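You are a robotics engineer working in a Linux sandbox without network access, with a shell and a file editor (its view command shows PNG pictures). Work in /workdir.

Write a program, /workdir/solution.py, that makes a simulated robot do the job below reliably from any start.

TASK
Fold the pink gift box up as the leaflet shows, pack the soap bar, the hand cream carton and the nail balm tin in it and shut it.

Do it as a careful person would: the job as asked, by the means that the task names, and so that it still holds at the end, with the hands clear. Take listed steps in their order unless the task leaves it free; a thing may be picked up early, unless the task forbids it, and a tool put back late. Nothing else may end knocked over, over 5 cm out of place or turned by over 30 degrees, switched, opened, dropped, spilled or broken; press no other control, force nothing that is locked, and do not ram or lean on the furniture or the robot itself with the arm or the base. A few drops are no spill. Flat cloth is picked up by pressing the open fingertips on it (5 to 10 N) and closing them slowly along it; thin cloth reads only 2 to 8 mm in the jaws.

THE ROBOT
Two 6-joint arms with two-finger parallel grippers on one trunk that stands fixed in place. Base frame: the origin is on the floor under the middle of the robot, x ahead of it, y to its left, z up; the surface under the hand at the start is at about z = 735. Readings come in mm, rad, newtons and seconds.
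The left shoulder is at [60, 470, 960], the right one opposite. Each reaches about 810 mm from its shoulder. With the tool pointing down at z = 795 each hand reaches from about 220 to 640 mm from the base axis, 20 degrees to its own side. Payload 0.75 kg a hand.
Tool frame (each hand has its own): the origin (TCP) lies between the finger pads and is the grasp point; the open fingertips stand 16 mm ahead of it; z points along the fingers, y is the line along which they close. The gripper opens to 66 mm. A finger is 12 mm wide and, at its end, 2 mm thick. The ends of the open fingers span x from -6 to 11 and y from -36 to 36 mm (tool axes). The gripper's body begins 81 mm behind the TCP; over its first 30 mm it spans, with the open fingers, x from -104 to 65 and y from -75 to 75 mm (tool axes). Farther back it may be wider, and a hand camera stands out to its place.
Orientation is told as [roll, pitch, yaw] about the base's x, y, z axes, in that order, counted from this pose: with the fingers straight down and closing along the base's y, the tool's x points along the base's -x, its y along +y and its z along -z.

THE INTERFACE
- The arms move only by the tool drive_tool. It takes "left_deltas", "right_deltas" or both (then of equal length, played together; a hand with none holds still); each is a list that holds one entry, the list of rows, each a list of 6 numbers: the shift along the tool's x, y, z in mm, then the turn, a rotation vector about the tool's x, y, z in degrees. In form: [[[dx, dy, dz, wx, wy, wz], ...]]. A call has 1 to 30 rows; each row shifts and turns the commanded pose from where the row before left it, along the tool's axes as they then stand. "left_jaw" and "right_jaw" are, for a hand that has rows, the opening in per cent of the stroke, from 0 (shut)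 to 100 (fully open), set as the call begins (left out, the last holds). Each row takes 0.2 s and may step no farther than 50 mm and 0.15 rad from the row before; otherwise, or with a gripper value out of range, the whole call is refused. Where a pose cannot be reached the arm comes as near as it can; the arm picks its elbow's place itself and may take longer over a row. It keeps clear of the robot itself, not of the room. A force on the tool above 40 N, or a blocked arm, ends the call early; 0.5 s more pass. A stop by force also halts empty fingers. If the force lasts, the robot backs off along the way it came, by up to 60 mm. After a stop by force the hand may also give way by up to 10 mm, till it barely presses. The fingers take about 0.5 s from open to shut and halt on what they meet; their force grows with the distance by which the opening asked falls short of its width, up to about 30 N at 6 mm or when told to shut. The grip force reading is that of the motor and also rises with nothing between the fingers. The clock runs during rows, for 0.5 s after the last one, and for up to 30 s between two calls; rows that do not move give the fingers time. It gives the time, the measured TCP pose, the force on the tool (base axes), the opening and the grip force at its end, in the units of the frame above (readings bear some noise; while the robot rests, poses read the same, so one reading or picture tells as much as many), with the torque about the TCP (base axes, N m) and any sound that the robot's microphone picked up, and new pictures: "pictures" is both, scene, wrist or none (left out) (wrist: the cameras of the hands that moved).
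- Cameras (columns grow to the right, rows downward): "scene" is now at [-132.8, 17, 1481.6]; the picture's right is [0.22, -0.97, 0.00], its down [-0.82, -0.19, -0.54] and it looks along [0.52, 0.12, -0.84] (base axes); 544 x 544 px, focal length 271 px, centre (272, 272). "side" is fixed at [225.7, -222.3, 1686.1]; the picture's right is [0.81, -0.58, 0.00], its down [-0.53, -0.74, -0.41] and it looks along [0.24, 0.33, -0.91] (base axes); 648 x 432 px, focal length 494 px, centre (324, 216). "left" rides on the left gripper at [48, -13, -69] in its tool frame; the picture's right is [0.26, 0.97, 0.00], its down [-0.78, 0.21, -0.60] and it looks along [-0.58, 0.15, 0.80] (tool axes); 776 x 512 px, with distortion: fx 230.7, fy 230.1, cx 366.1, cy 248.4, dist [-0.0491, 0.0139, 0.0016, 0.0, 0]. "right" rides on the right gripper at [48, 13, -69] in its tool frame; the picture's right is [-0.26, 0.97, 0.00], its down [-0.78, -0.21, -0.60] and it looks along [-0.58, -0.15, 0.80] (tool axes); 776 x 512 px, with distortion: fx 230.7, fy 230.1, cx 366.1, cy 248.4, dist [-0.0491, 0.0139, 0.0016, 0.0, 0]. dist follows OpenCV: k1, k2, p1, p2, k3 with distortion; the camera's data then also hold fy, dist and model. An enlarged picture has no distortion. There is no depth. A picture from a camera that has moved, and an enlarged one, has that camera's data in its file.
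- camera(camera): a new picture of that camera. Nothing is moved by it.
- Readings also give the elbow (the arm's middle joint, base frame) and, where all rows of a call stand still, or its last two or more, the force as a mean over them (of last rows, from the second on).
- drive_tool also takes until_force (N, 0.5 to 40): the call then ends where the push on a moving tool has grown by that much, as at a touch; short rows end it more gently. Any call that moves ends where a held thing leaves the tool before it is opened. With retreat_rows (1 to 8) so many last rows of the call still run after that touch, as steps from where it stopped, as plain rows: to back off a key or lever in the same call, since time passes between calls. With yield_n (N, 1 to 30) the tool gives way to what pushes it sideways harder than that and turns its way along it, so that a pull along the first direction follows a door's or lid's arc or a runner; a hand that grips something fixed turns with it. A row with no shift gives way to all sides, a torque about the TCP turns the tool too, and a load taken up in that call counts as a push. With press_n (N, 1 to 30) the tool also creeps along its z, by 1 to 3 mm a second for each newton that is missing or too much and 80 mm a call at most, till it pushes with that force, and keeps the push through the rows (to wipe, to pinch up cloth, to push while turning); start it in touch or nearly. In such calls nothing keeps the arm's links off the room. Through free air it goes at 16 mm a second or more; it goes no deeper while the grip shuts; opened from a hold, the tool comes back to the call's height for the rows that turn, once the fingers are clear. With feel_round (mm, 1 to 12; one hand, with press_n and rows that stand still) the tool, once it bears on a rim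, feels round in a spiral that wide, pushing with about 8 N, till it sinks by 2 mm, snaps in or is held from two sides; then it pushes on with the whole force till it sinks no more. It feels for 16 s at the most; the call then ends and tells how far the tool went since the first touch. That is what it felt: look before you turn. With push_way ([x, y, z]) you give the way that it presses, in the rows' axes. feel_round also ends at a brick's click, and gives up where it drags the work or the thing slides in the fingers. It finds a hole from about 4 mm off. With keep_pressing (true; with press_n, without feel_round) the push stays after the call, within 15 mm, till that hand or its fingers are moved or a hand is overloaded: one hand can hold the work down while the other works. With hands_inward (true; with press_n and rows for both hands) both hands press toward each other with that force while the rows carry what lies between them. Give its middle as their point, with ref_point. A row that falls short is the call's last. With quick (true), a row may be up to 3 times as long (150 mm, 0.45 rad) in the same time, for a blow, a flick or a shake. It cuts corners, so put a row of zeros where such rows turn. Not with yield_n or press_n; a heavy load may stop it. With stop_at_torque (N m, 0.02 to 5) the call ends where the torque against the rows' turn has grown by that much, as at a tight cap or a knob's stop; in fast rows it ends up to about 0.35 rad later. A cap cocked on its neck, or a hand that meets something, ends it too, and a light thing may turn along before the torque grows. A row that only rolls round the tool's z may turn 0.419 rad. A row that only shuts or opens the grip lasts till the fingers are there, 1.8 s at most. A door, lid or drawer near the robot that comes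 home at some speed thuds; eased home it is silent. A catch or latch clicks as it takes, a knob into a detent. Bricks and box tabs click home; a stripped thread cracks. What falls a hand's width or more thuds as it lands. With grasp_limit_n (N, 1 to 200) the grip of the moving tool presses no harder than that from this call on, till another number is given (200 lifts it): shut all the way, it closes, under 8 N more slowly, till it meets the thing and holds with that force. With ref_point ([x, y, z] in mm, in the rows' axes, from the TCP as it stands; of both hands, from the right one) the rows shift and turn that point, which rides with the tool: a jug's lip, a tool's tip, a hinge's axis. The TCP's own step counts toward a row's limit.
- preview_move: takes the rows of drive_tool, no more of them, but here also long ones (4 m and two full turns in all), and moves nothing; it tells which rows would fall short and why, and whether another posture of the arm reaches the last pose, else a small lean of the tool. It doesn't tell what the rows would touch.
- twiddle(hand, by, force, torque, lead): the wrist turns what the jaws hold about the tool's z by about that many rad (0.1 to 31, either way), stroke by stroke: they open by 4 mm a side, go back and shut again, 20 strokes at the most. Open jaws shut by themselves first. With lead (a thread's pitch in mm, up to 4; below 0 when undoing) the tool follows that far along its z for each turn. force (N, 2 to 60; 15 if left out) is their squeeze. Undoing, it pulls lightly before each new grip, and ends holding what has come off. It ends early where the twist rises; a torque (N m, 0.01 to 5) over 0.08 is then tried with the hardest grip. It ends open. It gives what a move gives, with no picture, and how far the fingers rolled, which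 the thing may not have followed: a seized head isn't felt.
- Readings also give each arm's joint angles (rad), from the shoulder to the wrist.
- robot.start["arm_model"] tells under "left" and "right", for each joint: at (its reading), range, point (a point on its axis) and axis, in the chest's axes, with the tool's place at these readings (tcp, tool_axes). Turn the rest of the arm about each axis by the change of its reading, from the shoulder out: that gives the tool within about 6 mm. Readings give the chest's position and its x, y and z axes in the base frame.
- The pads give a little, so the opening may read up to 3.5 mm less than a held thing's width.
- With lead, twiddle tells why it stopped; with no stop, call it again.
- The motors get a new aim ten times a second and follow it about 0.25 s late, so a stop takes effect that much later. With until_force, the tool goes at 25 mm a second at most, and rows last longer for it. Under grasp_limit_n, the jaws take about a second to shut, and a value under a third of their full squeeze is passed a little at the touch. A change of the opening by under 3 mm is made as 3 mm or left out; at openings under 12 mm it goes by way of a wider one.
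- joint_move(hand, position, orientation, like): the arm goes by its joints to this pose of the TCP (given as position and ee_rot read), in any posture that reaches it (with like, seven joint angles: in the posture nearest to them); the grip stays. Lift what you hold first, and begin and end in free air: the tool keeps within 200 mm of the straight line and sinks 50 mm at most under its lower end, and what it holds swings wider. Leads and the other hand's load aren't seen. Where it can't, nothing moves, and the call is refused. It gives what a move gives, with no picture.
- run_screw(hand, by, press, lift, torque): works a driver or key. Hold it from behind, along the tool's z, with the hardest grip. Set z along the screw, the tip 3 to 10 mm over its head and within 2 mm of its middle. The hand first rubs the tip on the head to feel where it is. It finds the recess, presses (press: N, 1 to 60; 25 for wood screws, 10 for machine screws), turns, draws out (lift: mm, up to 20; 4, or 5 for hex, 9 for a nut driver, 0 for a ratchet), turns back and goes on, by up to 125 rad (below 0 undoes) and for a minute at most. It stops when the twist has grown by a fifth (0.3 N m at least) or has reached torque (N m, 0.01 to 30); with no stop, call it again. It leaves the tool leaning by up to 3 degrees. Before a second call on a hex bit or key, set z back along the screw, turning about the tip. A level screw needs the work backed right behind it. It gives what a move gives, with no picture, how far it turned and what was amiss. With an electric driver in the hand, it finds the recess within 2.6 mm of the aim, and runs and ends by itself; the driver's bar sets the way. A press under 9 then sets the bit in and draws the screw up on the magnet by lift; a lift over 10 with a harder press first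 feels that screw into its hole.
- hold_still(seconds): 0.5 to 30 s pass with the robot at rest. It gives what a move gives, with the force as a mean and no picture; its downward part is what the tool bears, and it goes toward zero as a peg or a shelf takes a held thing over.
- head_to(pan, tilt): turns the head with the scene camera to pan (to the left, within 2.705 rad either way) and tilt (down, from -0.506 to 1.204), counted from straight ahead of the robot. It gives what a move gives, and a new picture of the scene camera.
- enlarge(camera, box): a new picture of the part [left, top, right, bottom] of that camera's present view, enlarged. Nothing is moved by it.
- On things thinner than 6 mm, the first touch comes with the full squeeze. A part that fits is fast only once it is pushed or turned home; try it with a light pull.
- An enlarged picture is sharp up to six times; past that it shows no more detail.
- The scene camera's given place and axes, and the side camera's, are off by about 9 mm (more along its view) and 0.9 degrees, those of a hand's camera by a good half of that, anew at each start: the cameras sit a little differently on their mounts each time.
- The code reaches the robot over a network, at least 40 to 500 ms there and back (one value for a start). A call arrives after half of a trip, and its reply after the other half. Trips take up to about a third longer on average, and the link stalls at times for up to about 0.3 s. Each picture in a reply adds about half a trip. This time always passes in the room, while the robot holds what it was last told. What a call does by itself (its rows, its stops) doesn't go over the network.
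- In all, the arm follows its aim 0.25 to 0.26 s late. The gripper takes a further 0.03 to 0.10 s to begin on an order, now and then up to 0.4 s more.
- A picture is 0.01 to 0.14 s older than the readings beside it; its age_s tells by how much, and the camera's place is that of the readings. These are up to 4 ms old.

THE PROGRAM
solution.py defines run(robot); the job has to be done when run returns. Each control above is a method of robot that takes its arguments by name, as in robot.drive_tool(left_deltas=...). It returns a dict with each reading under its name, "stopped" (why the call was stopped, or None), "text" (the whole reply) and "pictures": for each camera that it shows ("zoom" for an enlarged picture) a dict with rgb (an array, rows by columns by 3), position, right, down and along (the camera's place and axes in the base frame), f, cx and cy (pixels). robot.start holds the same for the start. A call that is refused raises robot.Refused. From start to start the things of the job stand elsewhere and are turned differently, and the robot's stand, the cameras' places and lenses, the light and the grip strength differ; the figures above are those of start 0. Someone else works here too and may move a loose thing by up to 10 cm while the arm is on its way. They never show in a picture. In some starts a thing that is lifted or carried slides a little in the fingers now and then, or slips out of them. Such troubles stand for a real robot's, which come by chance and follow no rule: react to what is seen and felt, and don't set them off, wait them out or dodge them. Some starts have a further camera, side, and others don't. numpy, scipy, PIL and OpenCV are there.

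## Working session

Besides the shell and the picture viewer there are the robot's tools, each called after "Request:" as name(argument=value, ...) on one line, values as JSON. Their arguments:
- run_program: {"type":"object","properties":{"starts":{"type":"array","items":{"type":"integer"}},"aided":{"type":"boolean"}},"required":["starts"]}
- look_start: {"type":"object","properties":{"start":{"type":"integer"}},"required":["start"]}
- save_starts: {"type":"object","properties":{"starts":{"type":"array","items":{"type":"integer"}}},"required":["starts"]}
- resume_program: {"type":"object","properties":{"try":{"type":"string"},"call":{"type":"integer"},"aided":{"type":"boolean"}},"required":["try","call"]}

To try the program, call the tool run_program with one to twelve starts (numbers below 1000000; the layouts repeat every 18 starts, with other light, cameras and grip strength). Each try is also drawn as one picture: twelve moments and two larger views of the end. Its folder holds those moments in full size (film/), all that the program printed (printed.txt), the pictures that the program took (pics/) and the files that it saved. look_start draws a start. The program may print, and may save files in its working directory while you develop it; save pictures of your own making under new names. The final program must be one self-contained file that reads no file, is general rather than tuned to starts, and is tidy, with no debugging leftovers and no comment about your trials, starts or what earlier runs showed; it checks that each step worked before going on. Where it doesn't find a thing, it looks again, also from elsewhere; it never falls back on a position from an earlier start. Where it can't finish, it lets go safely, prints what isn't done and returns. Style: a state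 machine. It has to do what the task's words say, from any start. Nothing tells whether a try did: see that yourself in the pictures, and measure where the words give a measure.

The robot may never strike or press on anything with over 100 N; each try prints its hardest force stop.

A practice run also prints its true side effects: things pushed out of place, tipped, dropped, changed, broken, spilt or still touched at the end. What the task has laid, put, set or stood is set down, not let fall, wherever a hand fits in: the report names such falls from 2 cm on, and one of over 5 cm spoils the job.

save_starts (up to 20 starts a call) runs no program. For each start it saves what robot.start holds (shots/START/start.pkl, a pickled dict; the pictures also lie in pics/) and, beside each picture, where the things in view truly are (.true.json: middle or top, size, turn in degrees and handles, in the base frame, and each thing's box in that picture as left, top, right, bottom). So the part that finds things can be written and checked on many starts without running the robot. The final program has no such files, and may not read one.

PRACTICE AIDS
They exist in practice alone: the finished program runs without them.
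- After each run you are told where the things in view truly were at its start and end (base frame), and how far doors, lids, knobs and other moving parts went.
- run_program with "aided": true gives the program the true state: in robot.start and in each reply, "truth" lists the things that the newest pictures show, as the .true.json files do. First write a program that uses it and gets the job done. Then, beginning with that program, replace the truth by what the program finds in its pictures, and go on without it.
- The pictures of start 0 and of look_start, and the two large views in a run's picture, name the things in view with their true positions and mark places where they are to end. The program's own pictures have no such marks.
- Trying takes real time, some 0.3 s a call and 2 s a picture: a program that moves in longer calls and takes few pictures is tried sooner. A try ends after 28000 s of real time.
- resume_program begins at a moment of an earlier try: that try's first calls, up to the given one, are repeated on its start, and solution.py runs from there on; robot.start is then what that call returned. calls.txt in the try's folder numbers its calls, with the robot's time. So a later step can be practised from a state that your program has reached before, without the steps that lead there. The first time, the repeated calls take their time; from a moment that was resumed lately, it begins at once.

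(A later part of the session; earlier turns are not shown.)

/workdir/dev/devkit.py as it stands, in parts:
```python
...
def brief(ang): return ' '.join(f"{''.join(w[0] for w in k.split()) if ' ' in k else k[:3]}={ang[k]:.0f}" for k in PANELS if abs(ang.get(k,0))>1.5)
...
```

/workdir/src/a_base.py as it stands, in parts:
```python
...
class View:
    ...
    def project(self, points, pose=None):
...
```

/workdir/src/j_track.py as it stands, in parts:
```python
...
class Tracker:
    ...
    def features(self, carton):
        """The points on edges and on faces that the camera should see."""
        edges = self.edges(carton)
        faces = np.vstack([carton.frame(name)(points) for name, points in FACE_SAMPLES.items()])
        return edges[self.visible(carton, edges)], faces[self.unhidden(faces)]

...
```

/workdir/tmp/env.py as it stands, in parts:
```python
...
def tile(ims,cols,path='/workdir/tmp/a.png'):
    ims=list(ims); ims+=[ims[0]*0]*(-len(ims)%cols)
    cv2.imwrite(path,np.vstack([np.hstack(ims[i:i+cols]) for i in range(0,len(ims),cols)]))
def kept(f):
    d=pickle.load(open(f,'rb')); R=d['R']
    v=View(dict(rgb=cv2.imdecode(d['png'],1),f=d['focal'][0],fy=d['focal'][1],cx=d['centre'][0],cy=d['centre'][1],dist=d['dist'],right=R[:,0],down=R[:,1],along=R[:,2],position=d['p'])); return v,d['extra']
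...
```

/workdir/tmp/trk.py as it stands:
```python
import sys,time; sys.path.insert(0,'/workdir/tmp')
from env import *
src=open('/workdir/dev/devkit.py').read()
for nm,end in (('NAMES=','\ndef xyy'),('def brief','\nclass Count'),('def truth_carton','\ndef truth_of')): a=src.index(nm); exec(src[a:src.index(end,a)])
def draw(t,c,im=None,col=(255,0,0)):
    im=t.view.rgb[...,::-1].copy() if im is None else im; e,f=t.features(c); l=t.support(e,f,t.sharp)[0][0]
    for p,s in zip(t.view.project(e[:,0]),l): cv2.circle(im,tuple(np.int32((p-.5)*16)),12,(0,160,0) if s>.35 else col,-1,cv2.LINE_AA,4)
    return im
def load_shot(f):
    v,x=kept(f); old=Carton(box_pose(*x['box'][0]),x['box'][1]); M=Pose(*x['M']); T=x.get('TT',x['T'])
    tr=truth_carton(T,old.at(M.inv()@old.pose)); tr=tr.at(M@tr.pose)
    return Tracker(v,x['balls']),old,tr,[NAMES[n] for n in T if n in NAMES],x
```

Request:
run_program(starts=[10,5], aided=true)

```text
start 10: the program ran to its end; ended at 1259 s after 559 calls; force stops 0; side effects: none; picture: runs/048_start10/film.png
truly, at the start (base frame, mm): pink gift box middle [360.0, -26.0, 736.0], turned -50.0 degrees; soap bar middle [662.0, -126.0, 749.0], turned 165.0 degrees; pink gift box inside top [361.0, -26.0, 737.0], turned -50.0 degrees; hand cream carton middle [564.0, -137.0, 749.0], turned -113.0 degrees; nail balm tin middle [630.0, -210.0, 748.0], turned 159.0 degrees; pink gift box left side middle [288.0, 60.0, 736.0], turned to -0.0 degrees (shut 90.0, open 0.0); pink gift box left front ear middle [222.0, 4.0, 736.0], turned to -0.0 degrees (shut 90.0, open 0.0); pink gift box right front ear middle [364.0, -167.0, 736.0], turned to -0.0 degrees (shut 90.0, open 0.0); pink gift box left back ear middle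 [354.0, 114.0, 736.0], turned to 0.0 degrees (shut 90.0, open 0.0); pink gift box front wall middle [294.0, -81.0, 736.0], turned to -0.0 degrees (shut 90.0, open 0.0); pink gift box wall top middle [272.0, -99.0, 736.0], turned to -0.0 degrees (shut 90.0, open 0.0); pink gift box back wall middle [426.0, 28.0, 736.0], turned to -0.0 degrees (shut 90.0, open 0.0); pink gift box inner wall middle [250.0, -117.0, 736.0], turned to -0.0 degrees (shut 90.0, open 0.0); pink gift box right side middle [431.0, -113.0, 736.0], turned to -0.0 degrees (shut 90.0, open 0.0); pink gift box left lid wing middle [426.0, 161.0, 736.0], turned to 0.0 degrees (shut 90.0, open 0.0); pink gift box lid middle [489.0, 81.0, 736.0], turned to -0.0 degrees (shut 90.0, open 0.0)
truly, at the end (base frame, mm): pink gift box middle [353.0, -29.0, 771.0], turned 5.0 degrees; soap bar middle [663.0, -126.0, 749.0], turned 165.0 degrees; pink gift box inside top [353.0, -27.0, 771.0], turned 5.0 degrees; hand cream carton middle [564.0, -137.0, 749.0], turned -113.0 degrees; nail balm tin middle [631.0, -210.0, 748.0], turned 159.0 degrees; pink gift box lid flap middle [331.0, 204.0, 736.0], turned to 0.7 degrees (shut 90.0, open 0.0); pink gift box left lid wing middle [258.0, 122.0, 755.0], turned to 96.5 degrees (shut 90.0, open 0.0); pink gift box right lid wing middle [432.0, 139.0, 751.0], turned to 52.6 degrees (shut 90.0, open 0.0); pink gift box lid middle [339.0, 127.0, 736.0], turned to -0.0 degrees (shut 90.0, open 0.0); pink gift box left front ear middle [299.0, -65.0, 826.0], turned to 89.6 degrees (shut 90.0, open 0.0); pink gift box front wall middle [356.0, -61.0, 828.0], turned to 89.5 degrees (shut 90.0, open 0.0); pink gift box inner wall middle [356.0, -57.0, 825.0], turned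 to 91.0 degrees (shut 90.0, open 0.0); pink gift box wall top middle [355.0, -44.0, 847.0], turned to 88.2 degrees (shut 90.0, open 0.0); pink gift box right front ear middle [413.0, -54.0, 826.0], turned to 89.6 degrees (shut 90.0, open 0.0)
truly, parts that move: pink gift box left side turns from 90 (shut) to 0 (open) degrees: -0 at the start, -0 to 145.3 on the way, 89.7 at the end; pink gift box left front ear turns from 90 (shut) to 0 (open) degrees: -0 at the start, -9.2 to 148.4 on the way, 89.6 at the end; pink gift box right front ear turns from 90 (shut) to 0 (open) degrees: -0 at the start, -15.8 to 146.1 on the way, 89.6 at the end; pink gift box left back ear turns from 90 (shut) to 0 (open) degrees: 0 at the start, -9.5 to 147.8 on the way, 86.4 at the end; pink gift box front wall turns from 90 (shut) to 0 (open) degrees: -0 at the start, -0.8 to 89.6 on the way, 89.5 at the end; pink gift box wall top turns from 90 (shut) to 0 (open) degrees: -0 at the start, -0.2 to 99.5 on the way, 88.2 at the end; pink gift box back wall turns from 90 (shut) to 0 (open) degrees: -0 at the start, -1.4 to 86.9 on the way, 36.3 at the end; pink gift box inner wall turns from 90 (shut) to 0 (open) degrees: -0 at the start, -0 to 99.2 on the way, 91 at the end

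start 5: the program ran to its end; ended at 1724 s after 729 calls; force stops 0; side effects: none; picture: runs/048_start5/film.png
truly, at the start (base frame, mm): pink gift box middle [344.0, 34.0, 736.0], turned -71.0 degrees; soap bar middle [568.0, -235.0, 749.0], turned 152.0 degrees; pink gift box inside top [345.0, 34.0, 737.0], turned -71.0 degrees; hand cream carton middle [470.0, -223.0, 749.0], turned -126.0 degrees; nail balm tin middle [517.0, -309.0, 748.0], turned 146.0 degrees; gift goods tray middle [513.0, -252.0, 739.0], turned 146.0 degrees; pink gift box back wall middle [425.0, 62.0, 736.0], turned to -0.0 degrees (shut 90.0, open 0.0); pink gift box front wall middle [263.0, 6.0, 736.0], turned to -0.0 degrees (shut 90.0, open 0.0); pink gift box left side middle [307.0, 140.0, 736.0], turned to -0.0 degrees (shut 90.0, open 0.0); pink gift box wall top middle [236.0, -4.0, 736.0], turned to -0.0 degrees (shut 90.0, open 0.0); pink gift box left back ear middle [387.0, 167.0, 736.0], turned to 0.0 degrees (shut 90.0, open 0.0); pink gift box right side middle [380.0, -72.0, 736.0], turned to -0.0 degrees (shut 90.0, open 0.0); pink gift box left front ear middle [225.0, 111.0, 736.0], turned to -0.0 degrees (shut 90.0, open 0.0); pink gift box right back ear middle [460.0, -44.0, 736.0], turned to 0.0 degrees (shut 90.0, open 0.0); pink gift box inner wall middle [209.0, -13.0, 736.0], turned to -0.0 degrees (shut 90.0, open 0.0); pink gift box right front ear middle [298.0, -100.0, 736.0], turned to -0.0 degrees (shut 90.0, open 0.0)
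truly, at the end (base frame, mm): pink gift box middle [338.0, 39.0, 736.0], turned -44.0 degrees; soap bar middle [304.0, 73.0, 747.0], turned -44.0 degrees; pink gift box inside top [339.0, 40.0, 737.0], turned -44.0 degrees; hand cream carton middle [351.0, 35.0, 747.0], turned -135.0 degrees; nail balm tin middle [378.0, 3.0, 746.0], turned -12.0 degrees; pink gift box left lid wing middle [327.0, 145.0, 833.0], turned to 95.0 degrees (shut 90.0, open 0.0); pink gift box lid flap middle [381.0, 85.0, 895.0], turned to 66.4 degrees (shut 90.0, open 0.0); gift goods tray middle [513.0, -252.0, 739.0], turned 146.0 degrees; pink gift box lid middle [399.0, 104.0, 832.0], turned to 44.7 degrees (shut 90.0, open 0.0); pink gift box left back ear middle [336.0, 122.0, 762.0], turned to 88.0 degrees (shut 90.0, open 0.0); pink gift box left side middle [276.0, 99.0, 762.0], turned to 90.1 degrees (shut 90.0, open 0.0); pink gift box back wall middle [390.0, 95.0, 756.0], turned to 49.9 degrees (shut 90.0, open 0.0); pink gift box right lid wing middle [444.0, 34.0, 833.0], turned to 95.1 degrees (shut 90.0, open 0.0); pink gift box right front ear middle [339.0, -41.0, 762.0], turned to 89.6 degrees (shut 90.0, open 0.0)
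truly, parts that move: pink gift box back wall turns from 90 (shut) to 0 (open) degrees: -0 at the start, -3.3 to 90.5 on the way, 49.9 at the end; pink gift box front wall turns from 90 (shut) to 0 (open) degrees: -0 at the start, -0 to 90.5 on the way, 89.5 at the end; pink gift box left side turns from 90 (shut) to 0 (open) degrees: -0 at the start, -0 to 149.2 on the way, 90.1 at the end; pink gift box wall top turns from 90 (shut) to 0 (open) degrees: -0 at the start, -0 to 101.6 on the way, 87.4 at the end; pink gift box left back ear turns from 90 (shut) to 0 (open) degrees: 0 at the start, -27.7 to 148 on the way, 88 at the end; pink gift box right side turns from 90 (shut) to 0 (open) degrees: -0 at the start, -0 to 149 on the way, 89.8 at the end; pink gift box left front ear turns from 90 (shut) to 0 (open) degrees: -0 at the start, -27.7 to 148.5 on the way, 89.6 at the end; pink gift box right back ear turns from 90 (shut) to 0 (open) degrees: 0 at the start, -26.3 to 148.9 on the way, 89.1 at the end
```

```bash
cd /workdir; cat > lg.sh <<'E'
#!/bin/bash
# lg.sh start [run]   (F=pattern: print from the first line that matches)
d=$(ls -d /workdir/runs/${2:-*}_start$1 | tail -1)
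sed -n "/${F:-.}/,\$p" $d/out.txt | grep -v "^cal\|^\[\|^station\|costs [0-6]\.\|^ *[~^]*$\|^tray\|^clamped \(0.[6-9]\|1.[0-6]\)\| top gap\|File\|^ *self\.\|^ *if \|^ *try" | sed -E "s/'//g;"'s/ +/ /g; s/cpu=[0-9]+ //; s/ t=[0-9]+//; s/\[ /[/g; s/ \]/]/g; s/ \[\]//; s/ \{\}//; s/array//g; s/\(the readings.*//; s/; the commanded.*//; s/(along|pitch|flip): //g; s/ the / /g; s/([0-9])\.([], ])/\1\2/g; s/[(),]//g; s/(fro|rim|inn|lfe|lbe|rfe|rbe)=(8[5-9]|9[0-2]) ?//g; s/(lef|rig)=(89|90) ?//g; s/-> moved/->/; s/\| err \[-?0[.0-9]* -?0[.0-9]* -?0[.0-5]*\] ?/|/; s/hold box down/pin/' | awk '/^stroke/{printf "%s%s/%s ",(p?"":"strokes(" $2 ") "),$4,$5;p=1;next}{p=0;print}' | cut -c1-${W:-190}
E
F="fold the back" ./lg.sh 10; echo == 5; F="fold the back" ./lg.sh 5
```

```text
 372 fold back wall left 2.4 [-86 -15 37] [0 0]
 -> [-0.5 1.5 -0.5] 0.91 flo=41 bac=41 rbe=93 | err [-0.6 2.1 -0.4] lbe=-3
fold left wing costs inf
 385 move box left 0.3 [-86 38 67] [0 -0.4]
 -> [-0.8 0.9 -0.4] 0.81 | err [0.2 1.4 -0.3] 
 394 fold left wing left 0.1 {0 0 1} [-101 185 2] [0 0]
strokes(14.8) 58.8/59.3 54.0/52.9 48.7/33.5  -> [-0.5 -0.9 -0.5] 0.78 lw=54 | err [0.3 1.3 -0.3] 
 425 fold left wing left 3.1 {0 12 1} [-81 180 3] [0 -0.2]
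 bent 33.8 14.3 gap 10.6 F [-6.4 -0.2 23.5] | [-1  12.1 37] 38 bac=38 lw=162 
 -> [0.8 -0.4 -0.4] 0.79 lw=98 | err [0.3 1.6 -0.2] 
fold right wing costs inf
 454 move box left 0.3 [-86 35 66] [0 -0.3]
 -> [-0.4 3.9 0.2] 0.83 | err [1.3 1.5 0] 
 464 fold right wing left 0.9 {0 0 1} [101 185 2] [-0 0]
strokes(12.8) 56.8/53.6 52.3/44.8 46.7/39.7 46.7/37.4  -> [-5.5 9.5 1] 0.86 rw=29 | err [1.4 1.4 0.1] rw=-13
 502 fold right wing left 0.9 {0 0 1} [101 185 2] [-0 0]
strokes(10.8) 47.0/32.5  -> [2.2 1.3 0.5] 0.86 rw=26 | err [1.7 1.7 -0.1] rw=-24
 521 fold right wing left 0.9 {0 0 1} [101 185 2] [-0 0]
strokes(12.3) 49.8/34.0  -> [0.4 2 0.2] 0.85 | err [1.4 1.7 -0] rw=-25
 540 fold right wing left 0.9 {0 0 1} [101 185 2] [-0 0]
strokes(12.3) 49.7/33.9  -> [3.6 0.2 0.3] 0.86 | err [1.6 1.2 0.2] rw=-28
Traceback most recent call last:
RuntimeError: too many tries
== 5
fold back wall costs inf
 347 move box left 0.0 [-86 0 37] [0 0]
 -> [2.7 0.3 -0.2] 0.77 | err [0.6 1.4 0] 
 356 fold back wall left 2.1 [-86 0 37] [0 0.5]
 -> [1.9 -6.3 0.1] 0.85 flo=38 bac=38 lbe=81 |lbe=-6
 368 fold left wing left 4.6 {0 -24 1} [-101 190 4] [0 0.4]
strokes(15.2) 59.2/59.2 54.3/53.2 49.1/33.2  -> [-0.4 -0.1 -0] 0.79 lw=55 rbe=95 |lbe=-6
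fold left wing costs inf
 399 move box left 0.3 [-86 32 65] [0 -0.4]
 -> [0.9 2 0.2] 0.78 |lbe=-4
 409 fold left wing left 0.5 {0 0 -1} [-81 185 2] [0 0]
 bent 32.8 13.9 gap 11.2 F [-5.2 -0.7 21.9] | [-1.2 10  35] 35 bac=34 lw=159 
 -> [1.3 -0.1 -0.1] 0.81 lw=94 |lbe=-4
fold right wing costs inf
 438 move box left 0.3 [-86 32 65] [0 -0.4]
 -> [1.9 -0.9 0] 0.91 |lbe=-5
 447 fold right wing left 2.7 {0 -12 -1} [101 180 3] [-0 -0.2]
strokes(14.8) 58.8/54.8 54.0/44.8 48.7/39.2  -> [-27.9 3.3 -3.6] 0.86 rw=33 | err [1 0.5 -0.1] lbe=-6
 478 fold right wing left 2.3 {0 -12 -1} [101 180 3] [-0 -0.2]
strokes(13.7) 48.1/33.6  -> [-6.7 -0.8 0.1] 0.87 rw=48 | err [1 0.5 0.2] lbe=-6
 496 fold right wing left 3.9 {0 -24 -1} [81 181 4] [-0 -0.4]
 bent 31.6 13.5 gap 11.6 F [-0.8 0.6 20.6] | [1.3 8.7 33] 33 bac=33 lw=95 rw=159
 -> [-0.1 0.7 0.3] 0.86 rw=98 | err [1.1 0.8 0.1] lbe=-6
 526 fold flap left 0.8 {0 0 1} [0 243 2] [0 -0]
strokes(15.0) 59.3/60.8 54.4/46.4 49.1/33.6  -> [-1.2 -3.3 0.3] 0.82 fla=44 |lbe=-6
 557 fold flap left 3.4 {-30 12 1} [-35 235 3] [-0.2 -0]
 bent 22.9 28.9 gap 27.2 F [1.1 1.3 13.2] | [0.1 10.9 33] 33 bac=33 fla=112 lw=95 rw=95
 -> [0.7 0.7 0.3] 0.86 fla=62 | err [1.4 0.1 0] fla=-4 lbe=-8
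set box upright costs inf
 581 move box left 0.4 [-86 31 64] [0 -0.4]
 -> [-2 -2.1 0.4] 0.77 fla=65 lbe=75 rbe=73 | err [0.2 1.1 -0.2] lbe=-11
 590 set box upright left 0.4 [-86 31 64] [0 -0.6]
 -> [2.9 5.7 -0.2] 0.73 lid=-4 | err [0.1 1.6 -0.1] lid=-3
picks [np.float640.0 right 0 inf]
 600 pack hand cream carton right 0.8 [10 2 10] [0 0.3]
 gripped gap 27.2 F [0.3 -1.1 1.4] | [-0.1 -1.7 1] 0 bac=34 fla=65 rw=95 [hand [1.2 0.4 13.7] 0 0]
 lifted gap 27.2 F [0.2 -0.1 -2.3] | [-0.1 -1.7 1] 0 bac=34 fla=65 rw=95 [hand [2.7 1  13.7] 0 1]
 hover gap 27.2 F [4.3 -2.2 0.3] | [-0.5 -1.9 1] 0 bac=34 [hand [3.6 0.1 16.2] 0 17]
 seated gap 27.2 F [0.9 -1.5 6] | [-0.7 -2.9 1] 0 bac=34 [hand [3.8 -0.8 16] 0 0]
 left gap 36.4 F [-0.2 0.3 -2.2] | [-0.7 -2.9 1] 0 bac=34 
 -> [-0.5 -0.5 0.3] 0.72 | err [0.3 1.7 -0.1] lid=-5
 in box hand cream carton [15.3 4.1 -91] [737.0 757.0] 0
picks [np.float640.0 right 4 inf]
 626 pack soap bar right 2.2 [-44 2 10] [-0.4 0]
 in box hand cream carton [15.3 4.1 -91] [737.0 757.0] 0
 gripped gap 39.6 F [1.3 -2.8 2.2] | [0.1 -2.2 1] 0 bac=34 fla=65 lw=95 rw=95 [soap [5.9 1.6 10.3] 1 0]
 lifted gap 39.6 F [0.3 0.4 -1.5] | [0.1 -2.2 1] 0 bac=34 fla=65 lw=95 rw=95 [soap [5.1 0.5 9.9] 1 0]
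 hover gap 39.6 F [0.5 -0 0.9] | [-0.1 -2.3 1] 0 bac=34 lw=95 [soap [6  -2.3 13.3] 2 21]
 seated gap 39.6 F [2.3 -2.2 2.7] | [-0.1 -2.3 1] 0 bac=34 [soap [5.7 -1.3 13.3] 0 7 hand [-51.5 2.9 -8.5] 89 0]
 left gap 47.6 F [-1.5 -0 -1.6] | [-0.1 -2.3 1] 0 bac=34 lw=95 
 -> [0.4 0.1 0.1] 0.74 | err [0.7 1.8 -0] lid=-5
 in box hand cream carton [14.9 4 -91.1] [737.0 757.0] 0
 in box soap bar [-47.5 -0.9 -0.1] [737.0 757.0] 0
picks [np.float640.0 right 0 inf]
 654 pack nail balm tin right 0.2 [54 2 10] [-0.1 0]
 in box hand cream carton [14.9 4 -91.1] [737.0 757.0] 0
 in box soap bar [-47.5 -0.9 -0.1] [737.0 757.0] 0
 gripped gap 39.2 F [-0.3 -2.6 1.4] | [-0.3 -2.3 1] 0 bac=34 lw=95 rw=95 [nail [3.1 -1  13.9] 31 0]
 lifted gap 39.2 F [0.3 0 -3.3] | [-0.3 -2.3 1] 0 bac=34 fla=65 lw=95 rw=95 [nail [3.3 -1.1 13.4] 31 0]
 hover gap 39.2 F [1.9 -2.3 0.4] | [-0.3 -2.3 1] 0 bac=34 rw=95 [nail [3.6 1.3 15.7] 31 8]
 seated gap 38.8 F [-0.4 -1.1 3.6] | [-0.3 -2.3 1] 0 bac=34 rw=95 [hand [-37  -3.6 20.1] 90 0 nail [3.9 1.3 15.7] 33 1]
 left gap 48.0 F [-0.2 0.9 -1.4] | [-0.3 -2.3 1] 0 bac=34 rw=95
 -> [-0 0 0] 0.75 | err [0.5 1.9 0] lid=-5
 in box hand cream carton [14.9 4 -91.1] [737.0 757.0] 0
 in box soap bar [-47.5 -0.9 -0.1] [737.0 757.0] 0
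 in box nail balm tin [56.1 -0.9 31.9] [737.0 755.0] 0
shut lid costs inf
 681 move box left 0.0 [-86 0 37] [0 0]
 -> [3.2 -1 -0.6] 0.84 bac=40 lid=-11 rw=97 | err [1.9 3.2 0.4] bac=6 lid=-10 fla=4 lbe=4
 690 shut lid left 0.8 [0 223 63] [0 -0.3]
 690 pin right 1.7 [75 -41 59] [-0.7 0]
 690 tuck flap in right 0.8 [0 -89 66] [0 0.3]
 hover 583 0.84 [-0.1 1 0.5] err [0.6 1.3 0.4]
 upright gap 0.0 F [0.5 1.6 17.2] | [-0.8 -2.4 1] 0 bac=81 lid=5 fla=65 lw=95 rw=95
 ajar gap 0.0 F [-0.5 -1.2 16] | [-1.6 -3.1 1] 0 bac=90 lid=55 fla=65 lw=95 rw=99
 hover 224 0.75 [0.7 1.1 0.6] err [1.5 5.6 0.9]
 ready gap 60.0 F [0 0.4 -0.2] | [-0.9 -5.6 1] 0 bac=90 lid=56 fla=65 lw=95 rw=95
 in gap 60.0 F [0.2 -4.7 -2.4] | [-0.9 -5.6 1] 0 bac=90 lid=54 fla=106 lw=95 rw=95
 off gap 60.0 F [-1.7 3.2 -0.4] | [-0.9 -5.6 1] 0 bac=89 lid=74 fla=99 lw=95 rw=95
 -> [0.3 -1.2 0.5] 0.61 bac=10 lid=82 lw=116 | err [1.5 3.3 -0] bac=-40 lid=37 fla=5 lbe=5 lw=21
END 729 1723.4 123.4
```

```bash
cd /workdir/runs/048_start5; ls pics | tail -22 | grep png | tr '\n' ' '; ls film | tr '\n' ' '; cd ../../tmp; cat > t2.py <<'E'
from trk import *
d='/workdir/runs/048_start5/'
ims=[kept(f)[0].rgb[130:430,120:420,::-1] for f in (d+'look_0690.pkl',sorted(glob.glob(d+'hover_*.pkl'))[-1],d+'look_0729.pkl')]
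ims+=[cv2.resize(cv2.imread(f)[60:460,180:580],(300,300),interpolation=cv2.INTER_AREA) for f in sorted(glob.glob(d+'pics/*_right.png'))[-3:]]
tile(ims,3)
E
python3 t2.py
```

```text
744_zoom.png 751_zoom.png 754_zoom.png 763_zoom.png 766_right.png 769_right.png 775_zoom.png 777_right.png 780_right.png 783_right.png 792_zoom.png 00_0s.png 01_52s.png 02_93s.png 03_160s.png 04_268s.png 05_424s.png 06_590s.png 07_815s.png 08_1014s.png 09_1249s.png 10_1465s.png 11_1724s.png 
```

View /workdir/tmp/a.png

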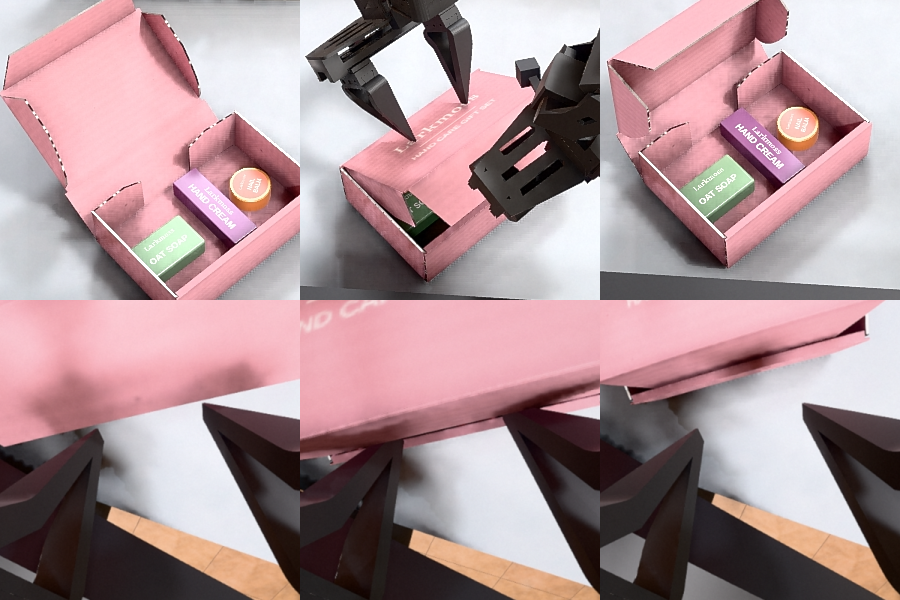

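```bash
cd /workdir; grep -n "^def \|^    def " dev/prim.py | tail -12; sed -n '/def shut/,$p' dev/prim.py | tail -32 | cut -c1-200; tail -16 runs/048_start5/calls.txt | tr '\n' ';'; ls runs/048_start5 | grep -v pkl
```

```text
393:def fold_flat(m,name,top,inset,wanted,press=0,ROLL=35,N=12,F=7,level=-1.6):
395:    def pose(c,y,pitch,flip,roll,gap,a,z=3.5):
400:    def final_roll(a):
411:    def tips():
414:    def log(t): m.say(t,*tips(),m.carton.pose.R.T@arm.force,arm.gap,grip(m,arm))
417:    def span(a,th,roll):
420:    def land():
428:    def unfold(a0,roll):
431:    def leave(a0,z):
464:def fork(lean,flip,way):
469:def shut_lid(m,S=50,GAP=60,HOLD=57):
513:    def log(arm,t): m.say(t,m.tip(A),c.pose.R.T@A.force,m.tip(B),c.pose.R.T@B.force,m.reply.get('heard')); wshot(m,arm)
            R,at,flare=fork(lean,flip,1); low=9.7*sind(lean); poses=[]
            for w in way:
                d=np.clip(w[2]-58.5-low,0,20)
                poses.append(c.pose@tool_pose(w-d*vec(0,np.tan(np.radians(flare))*(w[1]<-49),1),R,at))
            for x in(-20,0,20):
                tucks+=[Plan(arm,[p.shifted(c.pose.R[:,0]*x) for p in poses],GAP,(x/20)**2+((flare+3)/15)**2,x=x,lean=lean,flip=flip,flare=flare) for arm in m.arms.values()]
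    tstage=[Stage(states[10],('flap','front','rim','inner','left front ear','right front ear'))]*len(way)
    full={id(w):w.bulk for w in works}
    for w in works: w.bulk=w.bulk[9:12]
    cost,p,t=m.pair(works,m.rank(tucks),tstage)
    if p is None:
        for w in works: report(m,w,'work')
        why(m,tucks,tstage); m.say([apart(np.array([h.bulk[-1] for h in m.rank(tucks) if h.arm is not w.arm and m.fits(h,tstage)]),w.bulk).max() for w in works])
    report(m,p,'push'); report(m,t,'tuck'); m.say('apart',apart(t.bulk[None],p.bulk))
    A,B=p.arm,t.arm
    moving=Stage(states[9]); moving.everything=moving.shunned=np.vstack([s.everything for s in stages[5:8]])
    h=m.choose(pin_plans(m,B,[(x,-38,0,'side') for x in(-86,86)]),[stages[0],moving],'hold',full[id(p)][:10])
    let_go(m); m.park(A); pin(m,h,12)
    def log(arm,t): m.say(t,m.tip(A),c.pose.R.T@A.force,m.tip(B),c.pose.R.T@B.force,m.reply.get('heard')); wshot(m,arm)
    m.travel(A,p.path[0],GAP)
    m.move(A,p.poses[1],speed=12,free=True); m.move(A,*p.poses[2:6],speed=9); log(B,'upright')
    m.move(A,*p.poses[6:8],speed=5); log(B,'30'); m.move(A,*p.poses[8:10],speed=3); log(B,'57')
    m.move(B,B.true_pose().shifted(UP*4),push=(0,0,0),rest=0); m.move(B,B.true_pose().shifted(40*np.sign(h.x)*c.pose.R[:,0]+10*UP)); m.holder=None
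    log(B,'alone'); m.carton=states[9]
    m.travel(B,t.path[0],GAP); m.move(B,t.poses[1],speed=8,free=True); log(B,'ready')
    m.move(B,*t.poses[2:5],speed=4); log(B,'half'); m.move(B,*t.poses[5:],speed=3); log(B,'in')
    m.move(A,p.poses[11],speed=2); log(B,'74')
    m.move(B,t.poses[-1].shifted(c.pose.R@vec(0,-45,20)),speed=8); log(B,'off')
    m.move(A,p.poses[12],speed=2); log(B,'shut'); m.move(A,push=np.linspace(A.push,(0,0,-8),3)); log(B,'pressed')
    m.robot.hold_still(seconds=10)
    for k in(6,20,70): m.move(A,p.poses[12].shifted(UP*k),push=(0,0,0),speed=3); log(B,'up %d'%k)
    look(m,'free'); m.robot.hold_still(seconds=20); look(m,'later')
714 1683.8 s drive_tool;715 1684.0 s camera;716 1686.6 s drive_tool;717 1688.5 s drive_tool;718 1688.6 s camera;719 1691.0 s drive_tool;720 1693.3 s drive_tool;721 1693.5 s camera;722 1700.2 s drive_tool;723 1702.5 s drive_tool;724 1704.0 s drive_tool;725 1714.7 s hold_still;726 1717.0 s drive_tool;727 1718.5 s drive_tool;728 1723.4 s drive_tool;729 1723.6 s enlarge;calls.txt
film
film.png
out.txt
pics
printed.txt
solution.py
```

```bash
cd /workdir/tmp; cat > t2.py <<'E'
from trk import *
d='/workdir/runs/048_start5/'; ims=[]
for f in (d+'look_0690.pkl',sorted(glob.glob(d+'hover_*.pkl'))[-1]):
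    t,old,tr,known,x=load_shot(f); print(brief(tr.angles),known)
    im=cv2.resize(t.view.rgb[235:435,160:440,::-1],None,fx=3,fy=3,interpolation=cv2.INTER_CUBIC)
    for p in t.view.project(t.features(tr)[0][:,0]): cv2.circle(im,tuple(np.int32(((p-(160,235))*3-.5)*16)),16,(255,0,0),-1,cv2.LINE_AA,4)
    ims.append(im[:,140:780] if not ims else im[:,:420])
cv2.imwrite('a.png',np.hstack(ims))
E
python3 t2.py
```

```text
fro=90 rim=90 inn=90 bac=34 fla=65 lef=90 lfe=90 lbe=87 lw=95 rig=90 rfe=90 rbe=87 rw=95 ['left wing', 'flap', 'lid', 'left back ear', 'left', 'back', 'right wing']
fro=90 rim=88 inn=92 bac=90 lid=56 fla=65 lef=90 lfe=90 lbe=90 lw=95 rig=90 rfe=90 rbe=90 rw=95 ['lid', 'flap', 'back', 'rim', 'right wing', 'left wing', 'right back ear', 'left back ear', 'front', 'inner', 'right']
```

View /workdir/tmp/a.png

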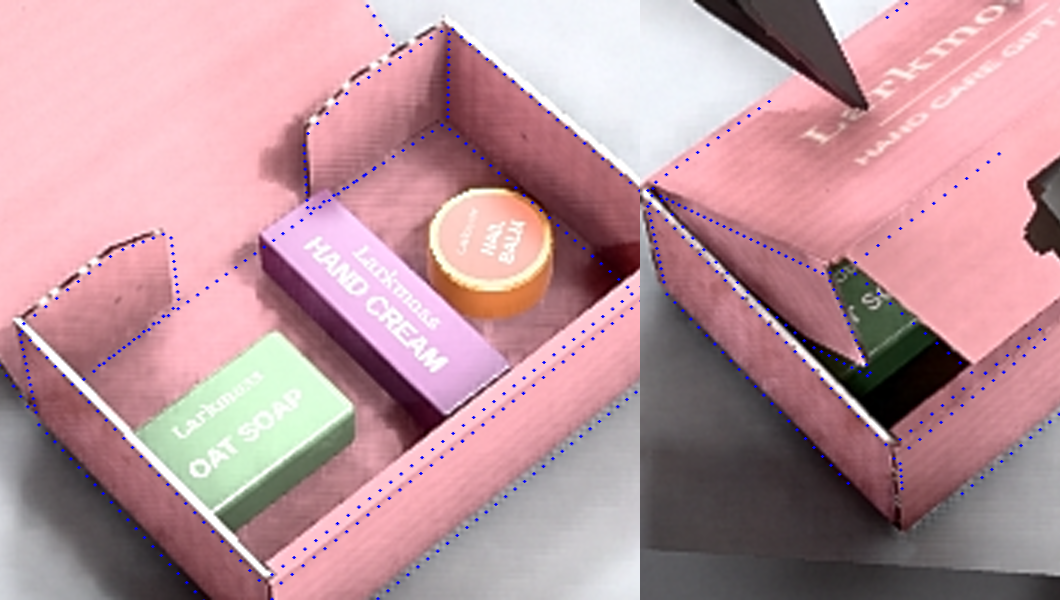

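```bash
cd /workdir && ls && wc -l src/*.py dev/*.py && cat mk.sh && cat dev/devkit.py && cat dev/e1.py
```

```text
__pycache__
dev
dry.sh
drysum.py
lg.sh
mk.sh
old
pics
runs
sheet.py
shots
solution.py
src
start0
tmp
   160 src/a_base.py
   142 src/b_arm.py
   102 src/c_motion.py
    53 src/d_finger.py
   132 src/e_box.py
   282 src/f_plan.py
   152 src/g_scene.py
   466 src/h_moves.py
    77 src/i_pack.py
   168 src/j_track.py
   137 src/k_watch.py
   212 src/m_job.py
   131 dev/devkit.py
     4 dev/e1.py
     8 dev/e2.py
    52 dev/fake.py
    34 dev/kin.py
    51 dev/lib0.py
   526 dev/prim.py
     2 dev/sub.py
  2891 total
#!/bin/bash
# mk.sh experiment.py [checkpoint.pkl]
cat src/[a-z]_*.py dev/devkit.py $1 > solution.py
if [ -n "$2" ]; then python3 -c "
import base64,sys,re
f='$2'; n=re.search(r'_(\d+)\.pkl',f).group(1)
print('CK=',base64.b64encode(open(f,'rb').read())); print('CKN=',n); print(f,'call',n,file=sys.stderr)" >> solution.py; fi
python3 -m py_compile solution.py


import pickle,time,traceback
np.set_printoptions(suppress=True,linewidth=200,precision=1)
OUT=open('out.txt','w')
def say(*a): print(*[round(float(x),1) if isinstance(x,(float,np.floating)) else x for x in a],file=OUT); OUT.flush()
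Motion.say=lambda s,*a:say(*a)
NAMES={'pink gift box '+k:v for k,v in {'left side':'left','right side':'right','front wall':'front','wall top':'rim','inner wall':'inner','back wall':'back','lid':'lid','lid flap':'flap','left lid wing':'left wing','right lid wing':'right wing','left front ear':'left front ear','right front ear':'right front ear','left back ear':'left back ear','right back ear':'right back ear'}.items()}
def xyy(p): return np.r_[p.p[:2],bearing_of(p.R[:,0])]
def brief(ang): return ' '.join(f"{''.join(w[0] for w in k.split()) if ' ' in k else k[:3]}={ang[k]:.0f}" for k in PANELS if abs(ang.get(k,0))>1.5)
class Count:
    def __init__(s,r,n=0): s._r=r; s.n=n; s.start=r.start; s.Refused=r.Refused; s.last=r.start; s.T={t['name']:t for t in r.start.get('truth',[])}; s.clock=0
    def __getattr__(s,k):
        f=getattr(s._r,k)
        def g(**kw):
            s.n+=1; r=s.last=f(**kw); s.clock=r.get('clock',s.clock)
            s.T.update({t['name']:t for t in r.get('truth') or []})
            if r.get('heard'): say('SOUND',s.n,r['heard'])
            if r.get('stopped') or 'out of reach' in r.get('text',''): say('HALT',s.n,r['stopped'],[l for l in r['text'].split('\n') if 'reach' in l])
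            return r
        return g
def _plain(o,memo,skip=('robot','reply','rgb','smooth','light','pink')):
    if isinstance(o,dict): return {'__d':[(_plain(k,memo,skip),_plain(v,memo,skip)) for k,v in o.items()]}
    if isinstance(o,(list,tuple)): return type(o)(_plain(v,memo,skip) for v in o)
    if type(o).__name__ in globals() and hasattr(o,'__dict__') and not isinstance(o,np.ndarray):
        if id(o) in memo: return {'__r':id(o)}
        memo[id(o)]=1
        return {'__c':type(o).__name__,'id':id(o),'v':_plain({k:v for k,v in o.__dict__.items() if k not in skip},memo,skip)}
    return o
def _build(o,memo):
    if isinstance(o,dict):
        if '__d' in o: return {_build(k,memo):_build(v,memo) for k,v in o['__d']}
        if '__r' in o: return memo[o['__r']]
        x=memo[o['id']]=object.__new__(globals()[o['__c']]); x.__dict__.update(_build(o['v'],memo)); return x
    if isinstance(o,(list,tuple)): return type(o)(_build(v,memo) for v in o)
    return o
def dump(m,name):
    import zlib
    open(f'ck_{name}_{m.robot.n}.pkl','wb').write(zlib.compress(pickle.dumps(_plain({k:(np.uint8(np.minimum(v,40)) if k=='brink' else v) for k,v in m.__dict__.items() if k not in('robot','reply')},{}))))
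def resume(cls,robot):
    import base64,zlib
    m=cls.__new__(cls); m.__dict__.update(_build(pickle.loads(zlib.decompress(base64.b64decode(CK))),{})); m.robot=Count(robot,CKN); return m
def keep(name,view,extra=None):
    d={k:getattr(view,k) for k in('focal','centre','dist')}; d.update(p=view.pose.p,R=view.pose.R,png=cv2.imencode('.png',view.rgb)[1],extra=extra)
    open(name+'.pkl','wb').write(pickle.dumps(d))
def report(s,plans):
    s.what=plans[0].move.what; s.tally=getattr(s,'tally',[])+[s.what]
    if s.tally.count(s.what)>(12 if 'move the box'==s.what else 4 if isinstance(plans[0].move,Fold) else 2): raise RuntimeError('too many tries')
    for p in plans: say('  ',s.robot.n,'t=%d'%s.robot.clock,'cpu=%d'%time.process_time(),p.move.what,p.arm.side,p.cost+p.tightness,{k:v for k,v in p.way.__dict__.items() if np.isscalar(v) and k!='effort'},p.way.poses[1](TIP).round().astype(int),p.way.poses[1].R[:2,2])
Motion.report=report
Motion.probe=Motion.seen=lambda s,*a:None
def why(j,move,place,n=2):
    say('why',move.what,'squeeze',j.free(place(move.swept)))
    for side in move.sides:
        arm=j.arms[side]; costs,paths,elbows=j.reach(move,place,arm); rows=[]
        for i in np.argsort(costs)[:min(150,np.isfinite(costs).sum())]:
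            p=Plan(arm,move,move.ways[i],place,paths[i],elbows[i],costs[i]); T=[]
            for pose,gap,bulk,st in zip(p.way.poses,p.way.gaps,p.bulk,move.stages):
                fa=bulk[-7:]
                T.append([pose(BODY_POINTS)[:,2].min()-6,j.free((place@pose)(hand_points(round(gap))),move.meets)-4,j.free(fa)-FOREARM+5,hand_distance(pose,gap,st.shunned)*2-2,hand_distance(pose,gap,st.everything,False)-4,cdist(fa,place(st.everything[::8])).min(initial=120)-FOREARM])
            rows.append((np.min(T),p,np.array(T)))
        say(' ',side,'reachable',np.isfinite(costs).sum(),'of',len(costs))
        for r,p,T in sorted(rows,key=lambda x:-x[0])[:n]: say('   ',p.cost,p.way.poses[1](TIP),p.way.poses[1].R[:,2],'table,fix,forefix,finger,body,fore',T.min(0),T.argmin(0))
def truth_carton(T,old):
    ang={NAMES[n]:t['now'] for n,t in T.items() if n in NAMES}; b=T.get('pink gift box')
    c=Carton(Pose(),{**old.angles,**ang}); obs=[]
    if b: c.angles['floor']=c.angles['back'] if b['tilt']>10 and abs(b['tilt']-c.angles['back'])<4 else 0
    for n,t in T.items():
        k=NAMES.get(n,'')
        if k in('front','back','lid','left','right') or 'ear' in k:
            o=np.array(PANELS[k][3]); obs.append((c.frame(k)(vec(*(o.min(0)+o.max(0))/2,0)),vec(*t['centre'])))
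    if len(obs)<2: return c.at(old.pose)
    A,B=np.array(obs).swapaxes(0,1)
    return c.at(box_pose(*least_squares(lambda x:(box_pose(*x)(A)-B)[:,:2].ravel(),xyy(old.pose)).x))
def truth_of(reply): return {t['name']:t for t in reply.get('truth') or []}
def probe(s,arm,*tag):
    gap,force=arm.gap,s.carton.pose.R.T@arm.force
    if tag[0] in('gripped','lifted','hover','seated','left'): s.shot(s.peer(arm,arm.true_pose()((0,0,40 if tag[0]=='left' else 12)),70),'hand_'+tag[0],what=s.what,tool=(arm.true_pose().p,arm.true_pose().R),gap=gap)
    else: s.robot.camera(camera=arm.side)
    T=truth_of(s.robot.last); b=T.get('pink gift box'); inv=s.carton.pose.inv()@s.M
    say('    ',*tag,'gap',gap,'F',force,'|',b and (inv(b['centre']),b['tilt']),brief({NAMES[n]:t['now'] for n,t in T.items() if n in NAMES}),
        [(n[:4],(arm.true_pose().inv()@s.M)(t['centre']),round((t['yaw']-bearing_of(arm.true_pose().R[:,1]))%180-90),t['tilt']) for n,t in T.items() if 'gift' not in n and np.linalg.norm(s.M(t['centre'])-arm.true_pose().p)<60])
class Aided(Job):
    M=None
    probe=probe
    def shot(s,view,name,**extra):
        keep(f'{name}_{s.robot.n:04d}',view,dict(T=truth_of(s.robot.last),M=(s.M.p,s.M.R),balls=[s.bulk(a) for a in s.arms.values()],box=(xyy(s.carton.pose),s.carton.angles),**extra))
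    def seen(s,t,best,guesses):
        T=truth_of(s.robot.last)
        if s.M is None: s.M=s.carton.pose@truth_carton(T,s.carton).pose.inv()
        s.shot(t.view,'look',what=getattr(s,'what',''),guesses=[(xyy(g.pose),g.angles) for g in guesses],best=(xyy(best.pose),best.angles))
        true=truth_carton(T,best.at(s.M.inv()@best.pose)); true=true.at(s.M@true.pose)
        say('  -> moved',xyy(guesses[0].pose.inv()@best.pose),'%.2f'%t.agreement(best),brief({k:v for k,v in best.angles.items() if abs(v-guesses[-1].angles[k])>3}),*(['| err',xyy(true.pose.inv()@best.pose),brief({k:d for k in PANELS if abs(d:=best.angles[k]-true.angles[k])>3})] if T else []))
    def hovered(s,t,found,shift):
        s.shot(t.view,'hover',what=s.what); T=truth_of(s.robot.last); true=s.M@truth_carton(T,found.at(s.M.inv()@found.pose)).pose
        if shift>1.2 or t.agreement(found)<0.7: say('    hover',len(t.features(found)[0]),'%.2f'%t.agreement(found),xyy(s.carton.pose.inv()@found.pose),'err',xyy(true.inv()@found.pose))
    def peek(s,plan):
        g=plan.move.gift; s.shot(s.peer(plan.arm,g.pose.p,90),'peer',gift=g.name); old=g.pose; s.things_from_truth()
        if np.linalg.norm(old.p-g.pose.p)>5: raise Trouble('the gift was moved')
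    def things_from_truth(s):
        for g in s.gifts:
            t=s.robot.T[g.name]; g.pose=s.M@Pose(t['centre'][:2]+[t['foot_top_z'][0]],turn(UP,t['yaw']))
            s.fixtures.pop(g.name,0)
            if not s.is_packed(g): s.fixtures[g.name]=g.solid()
            else: say('     in box',g.name,xyy(s.carton.pose.inv()@g.pose),t['foot_top_z'],t['tilt'])
    def find_things(s):
        if s.M is None: s.look()
        view=s.zoom(vec(500,-30,TABLE),480); s.shot(view,'things')
        s.tray.pose=s.tray.fit(view,s.tray.search(view,0,(s.brink>30)&(GRID[...,0]<750))[0])[0]; s.fixtures['tray']=s.tray.solid(); say('tray',xyy(s.tray.pose))
        s.things_from_truth()
def drive(j,state,stop=None,most=14):
    count={}
    while state and state.__name__!=stop:
        n=state.__name__; count[n]=count.get(n,0)+1
        if n!='survey': dump(j,n)
        if count[n]>most: say('GIVING UP in',n); return
        try: state=state()
        except Trouble as e:
            say('TROUBLE',j.robot.n,e); count[n]+=3
            if n=='survey': return
            j.recover()
    say('END',j.robot.n,j.robot.clock,time.process_time())
def whyteam(j,move,place):
    say('at',xyy(place))
    for side in move.sides:
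        arm=j.arms[side]; works=[p for p in j.rank(move,place,arm) if j.tightness(p)<99]
        for h,sl in move.helpers if works else ():
            hs=[p for p in j.rank(h,place,j.other(arm)) if j.tightness(p)<99]
            b=max([(apart(p.bulk,w.bulk[sl]),p,w) for p in hs for w in works[:12]],key=lambda k:k[0],default=None)
            say(' ',side,'works',len(works),min(w.cost+w.tightness for w in works),h.what,len(hs),b and (round(b[0],1),b[1].way.poses[1](TIP),b[1].way.poses[1].R[:,2],round(b[1].cost,1),b[2].way.poses[1].R[:,2]))
        if not works: say(' ',side,'no work; ranked',len(j.rank(move,place,arm)))
def run(robot):
    j=Aided(Count(robot))
    try: drive(j,j.survey)
    except Exception: say(traceback.format_exc()[-900:])
```

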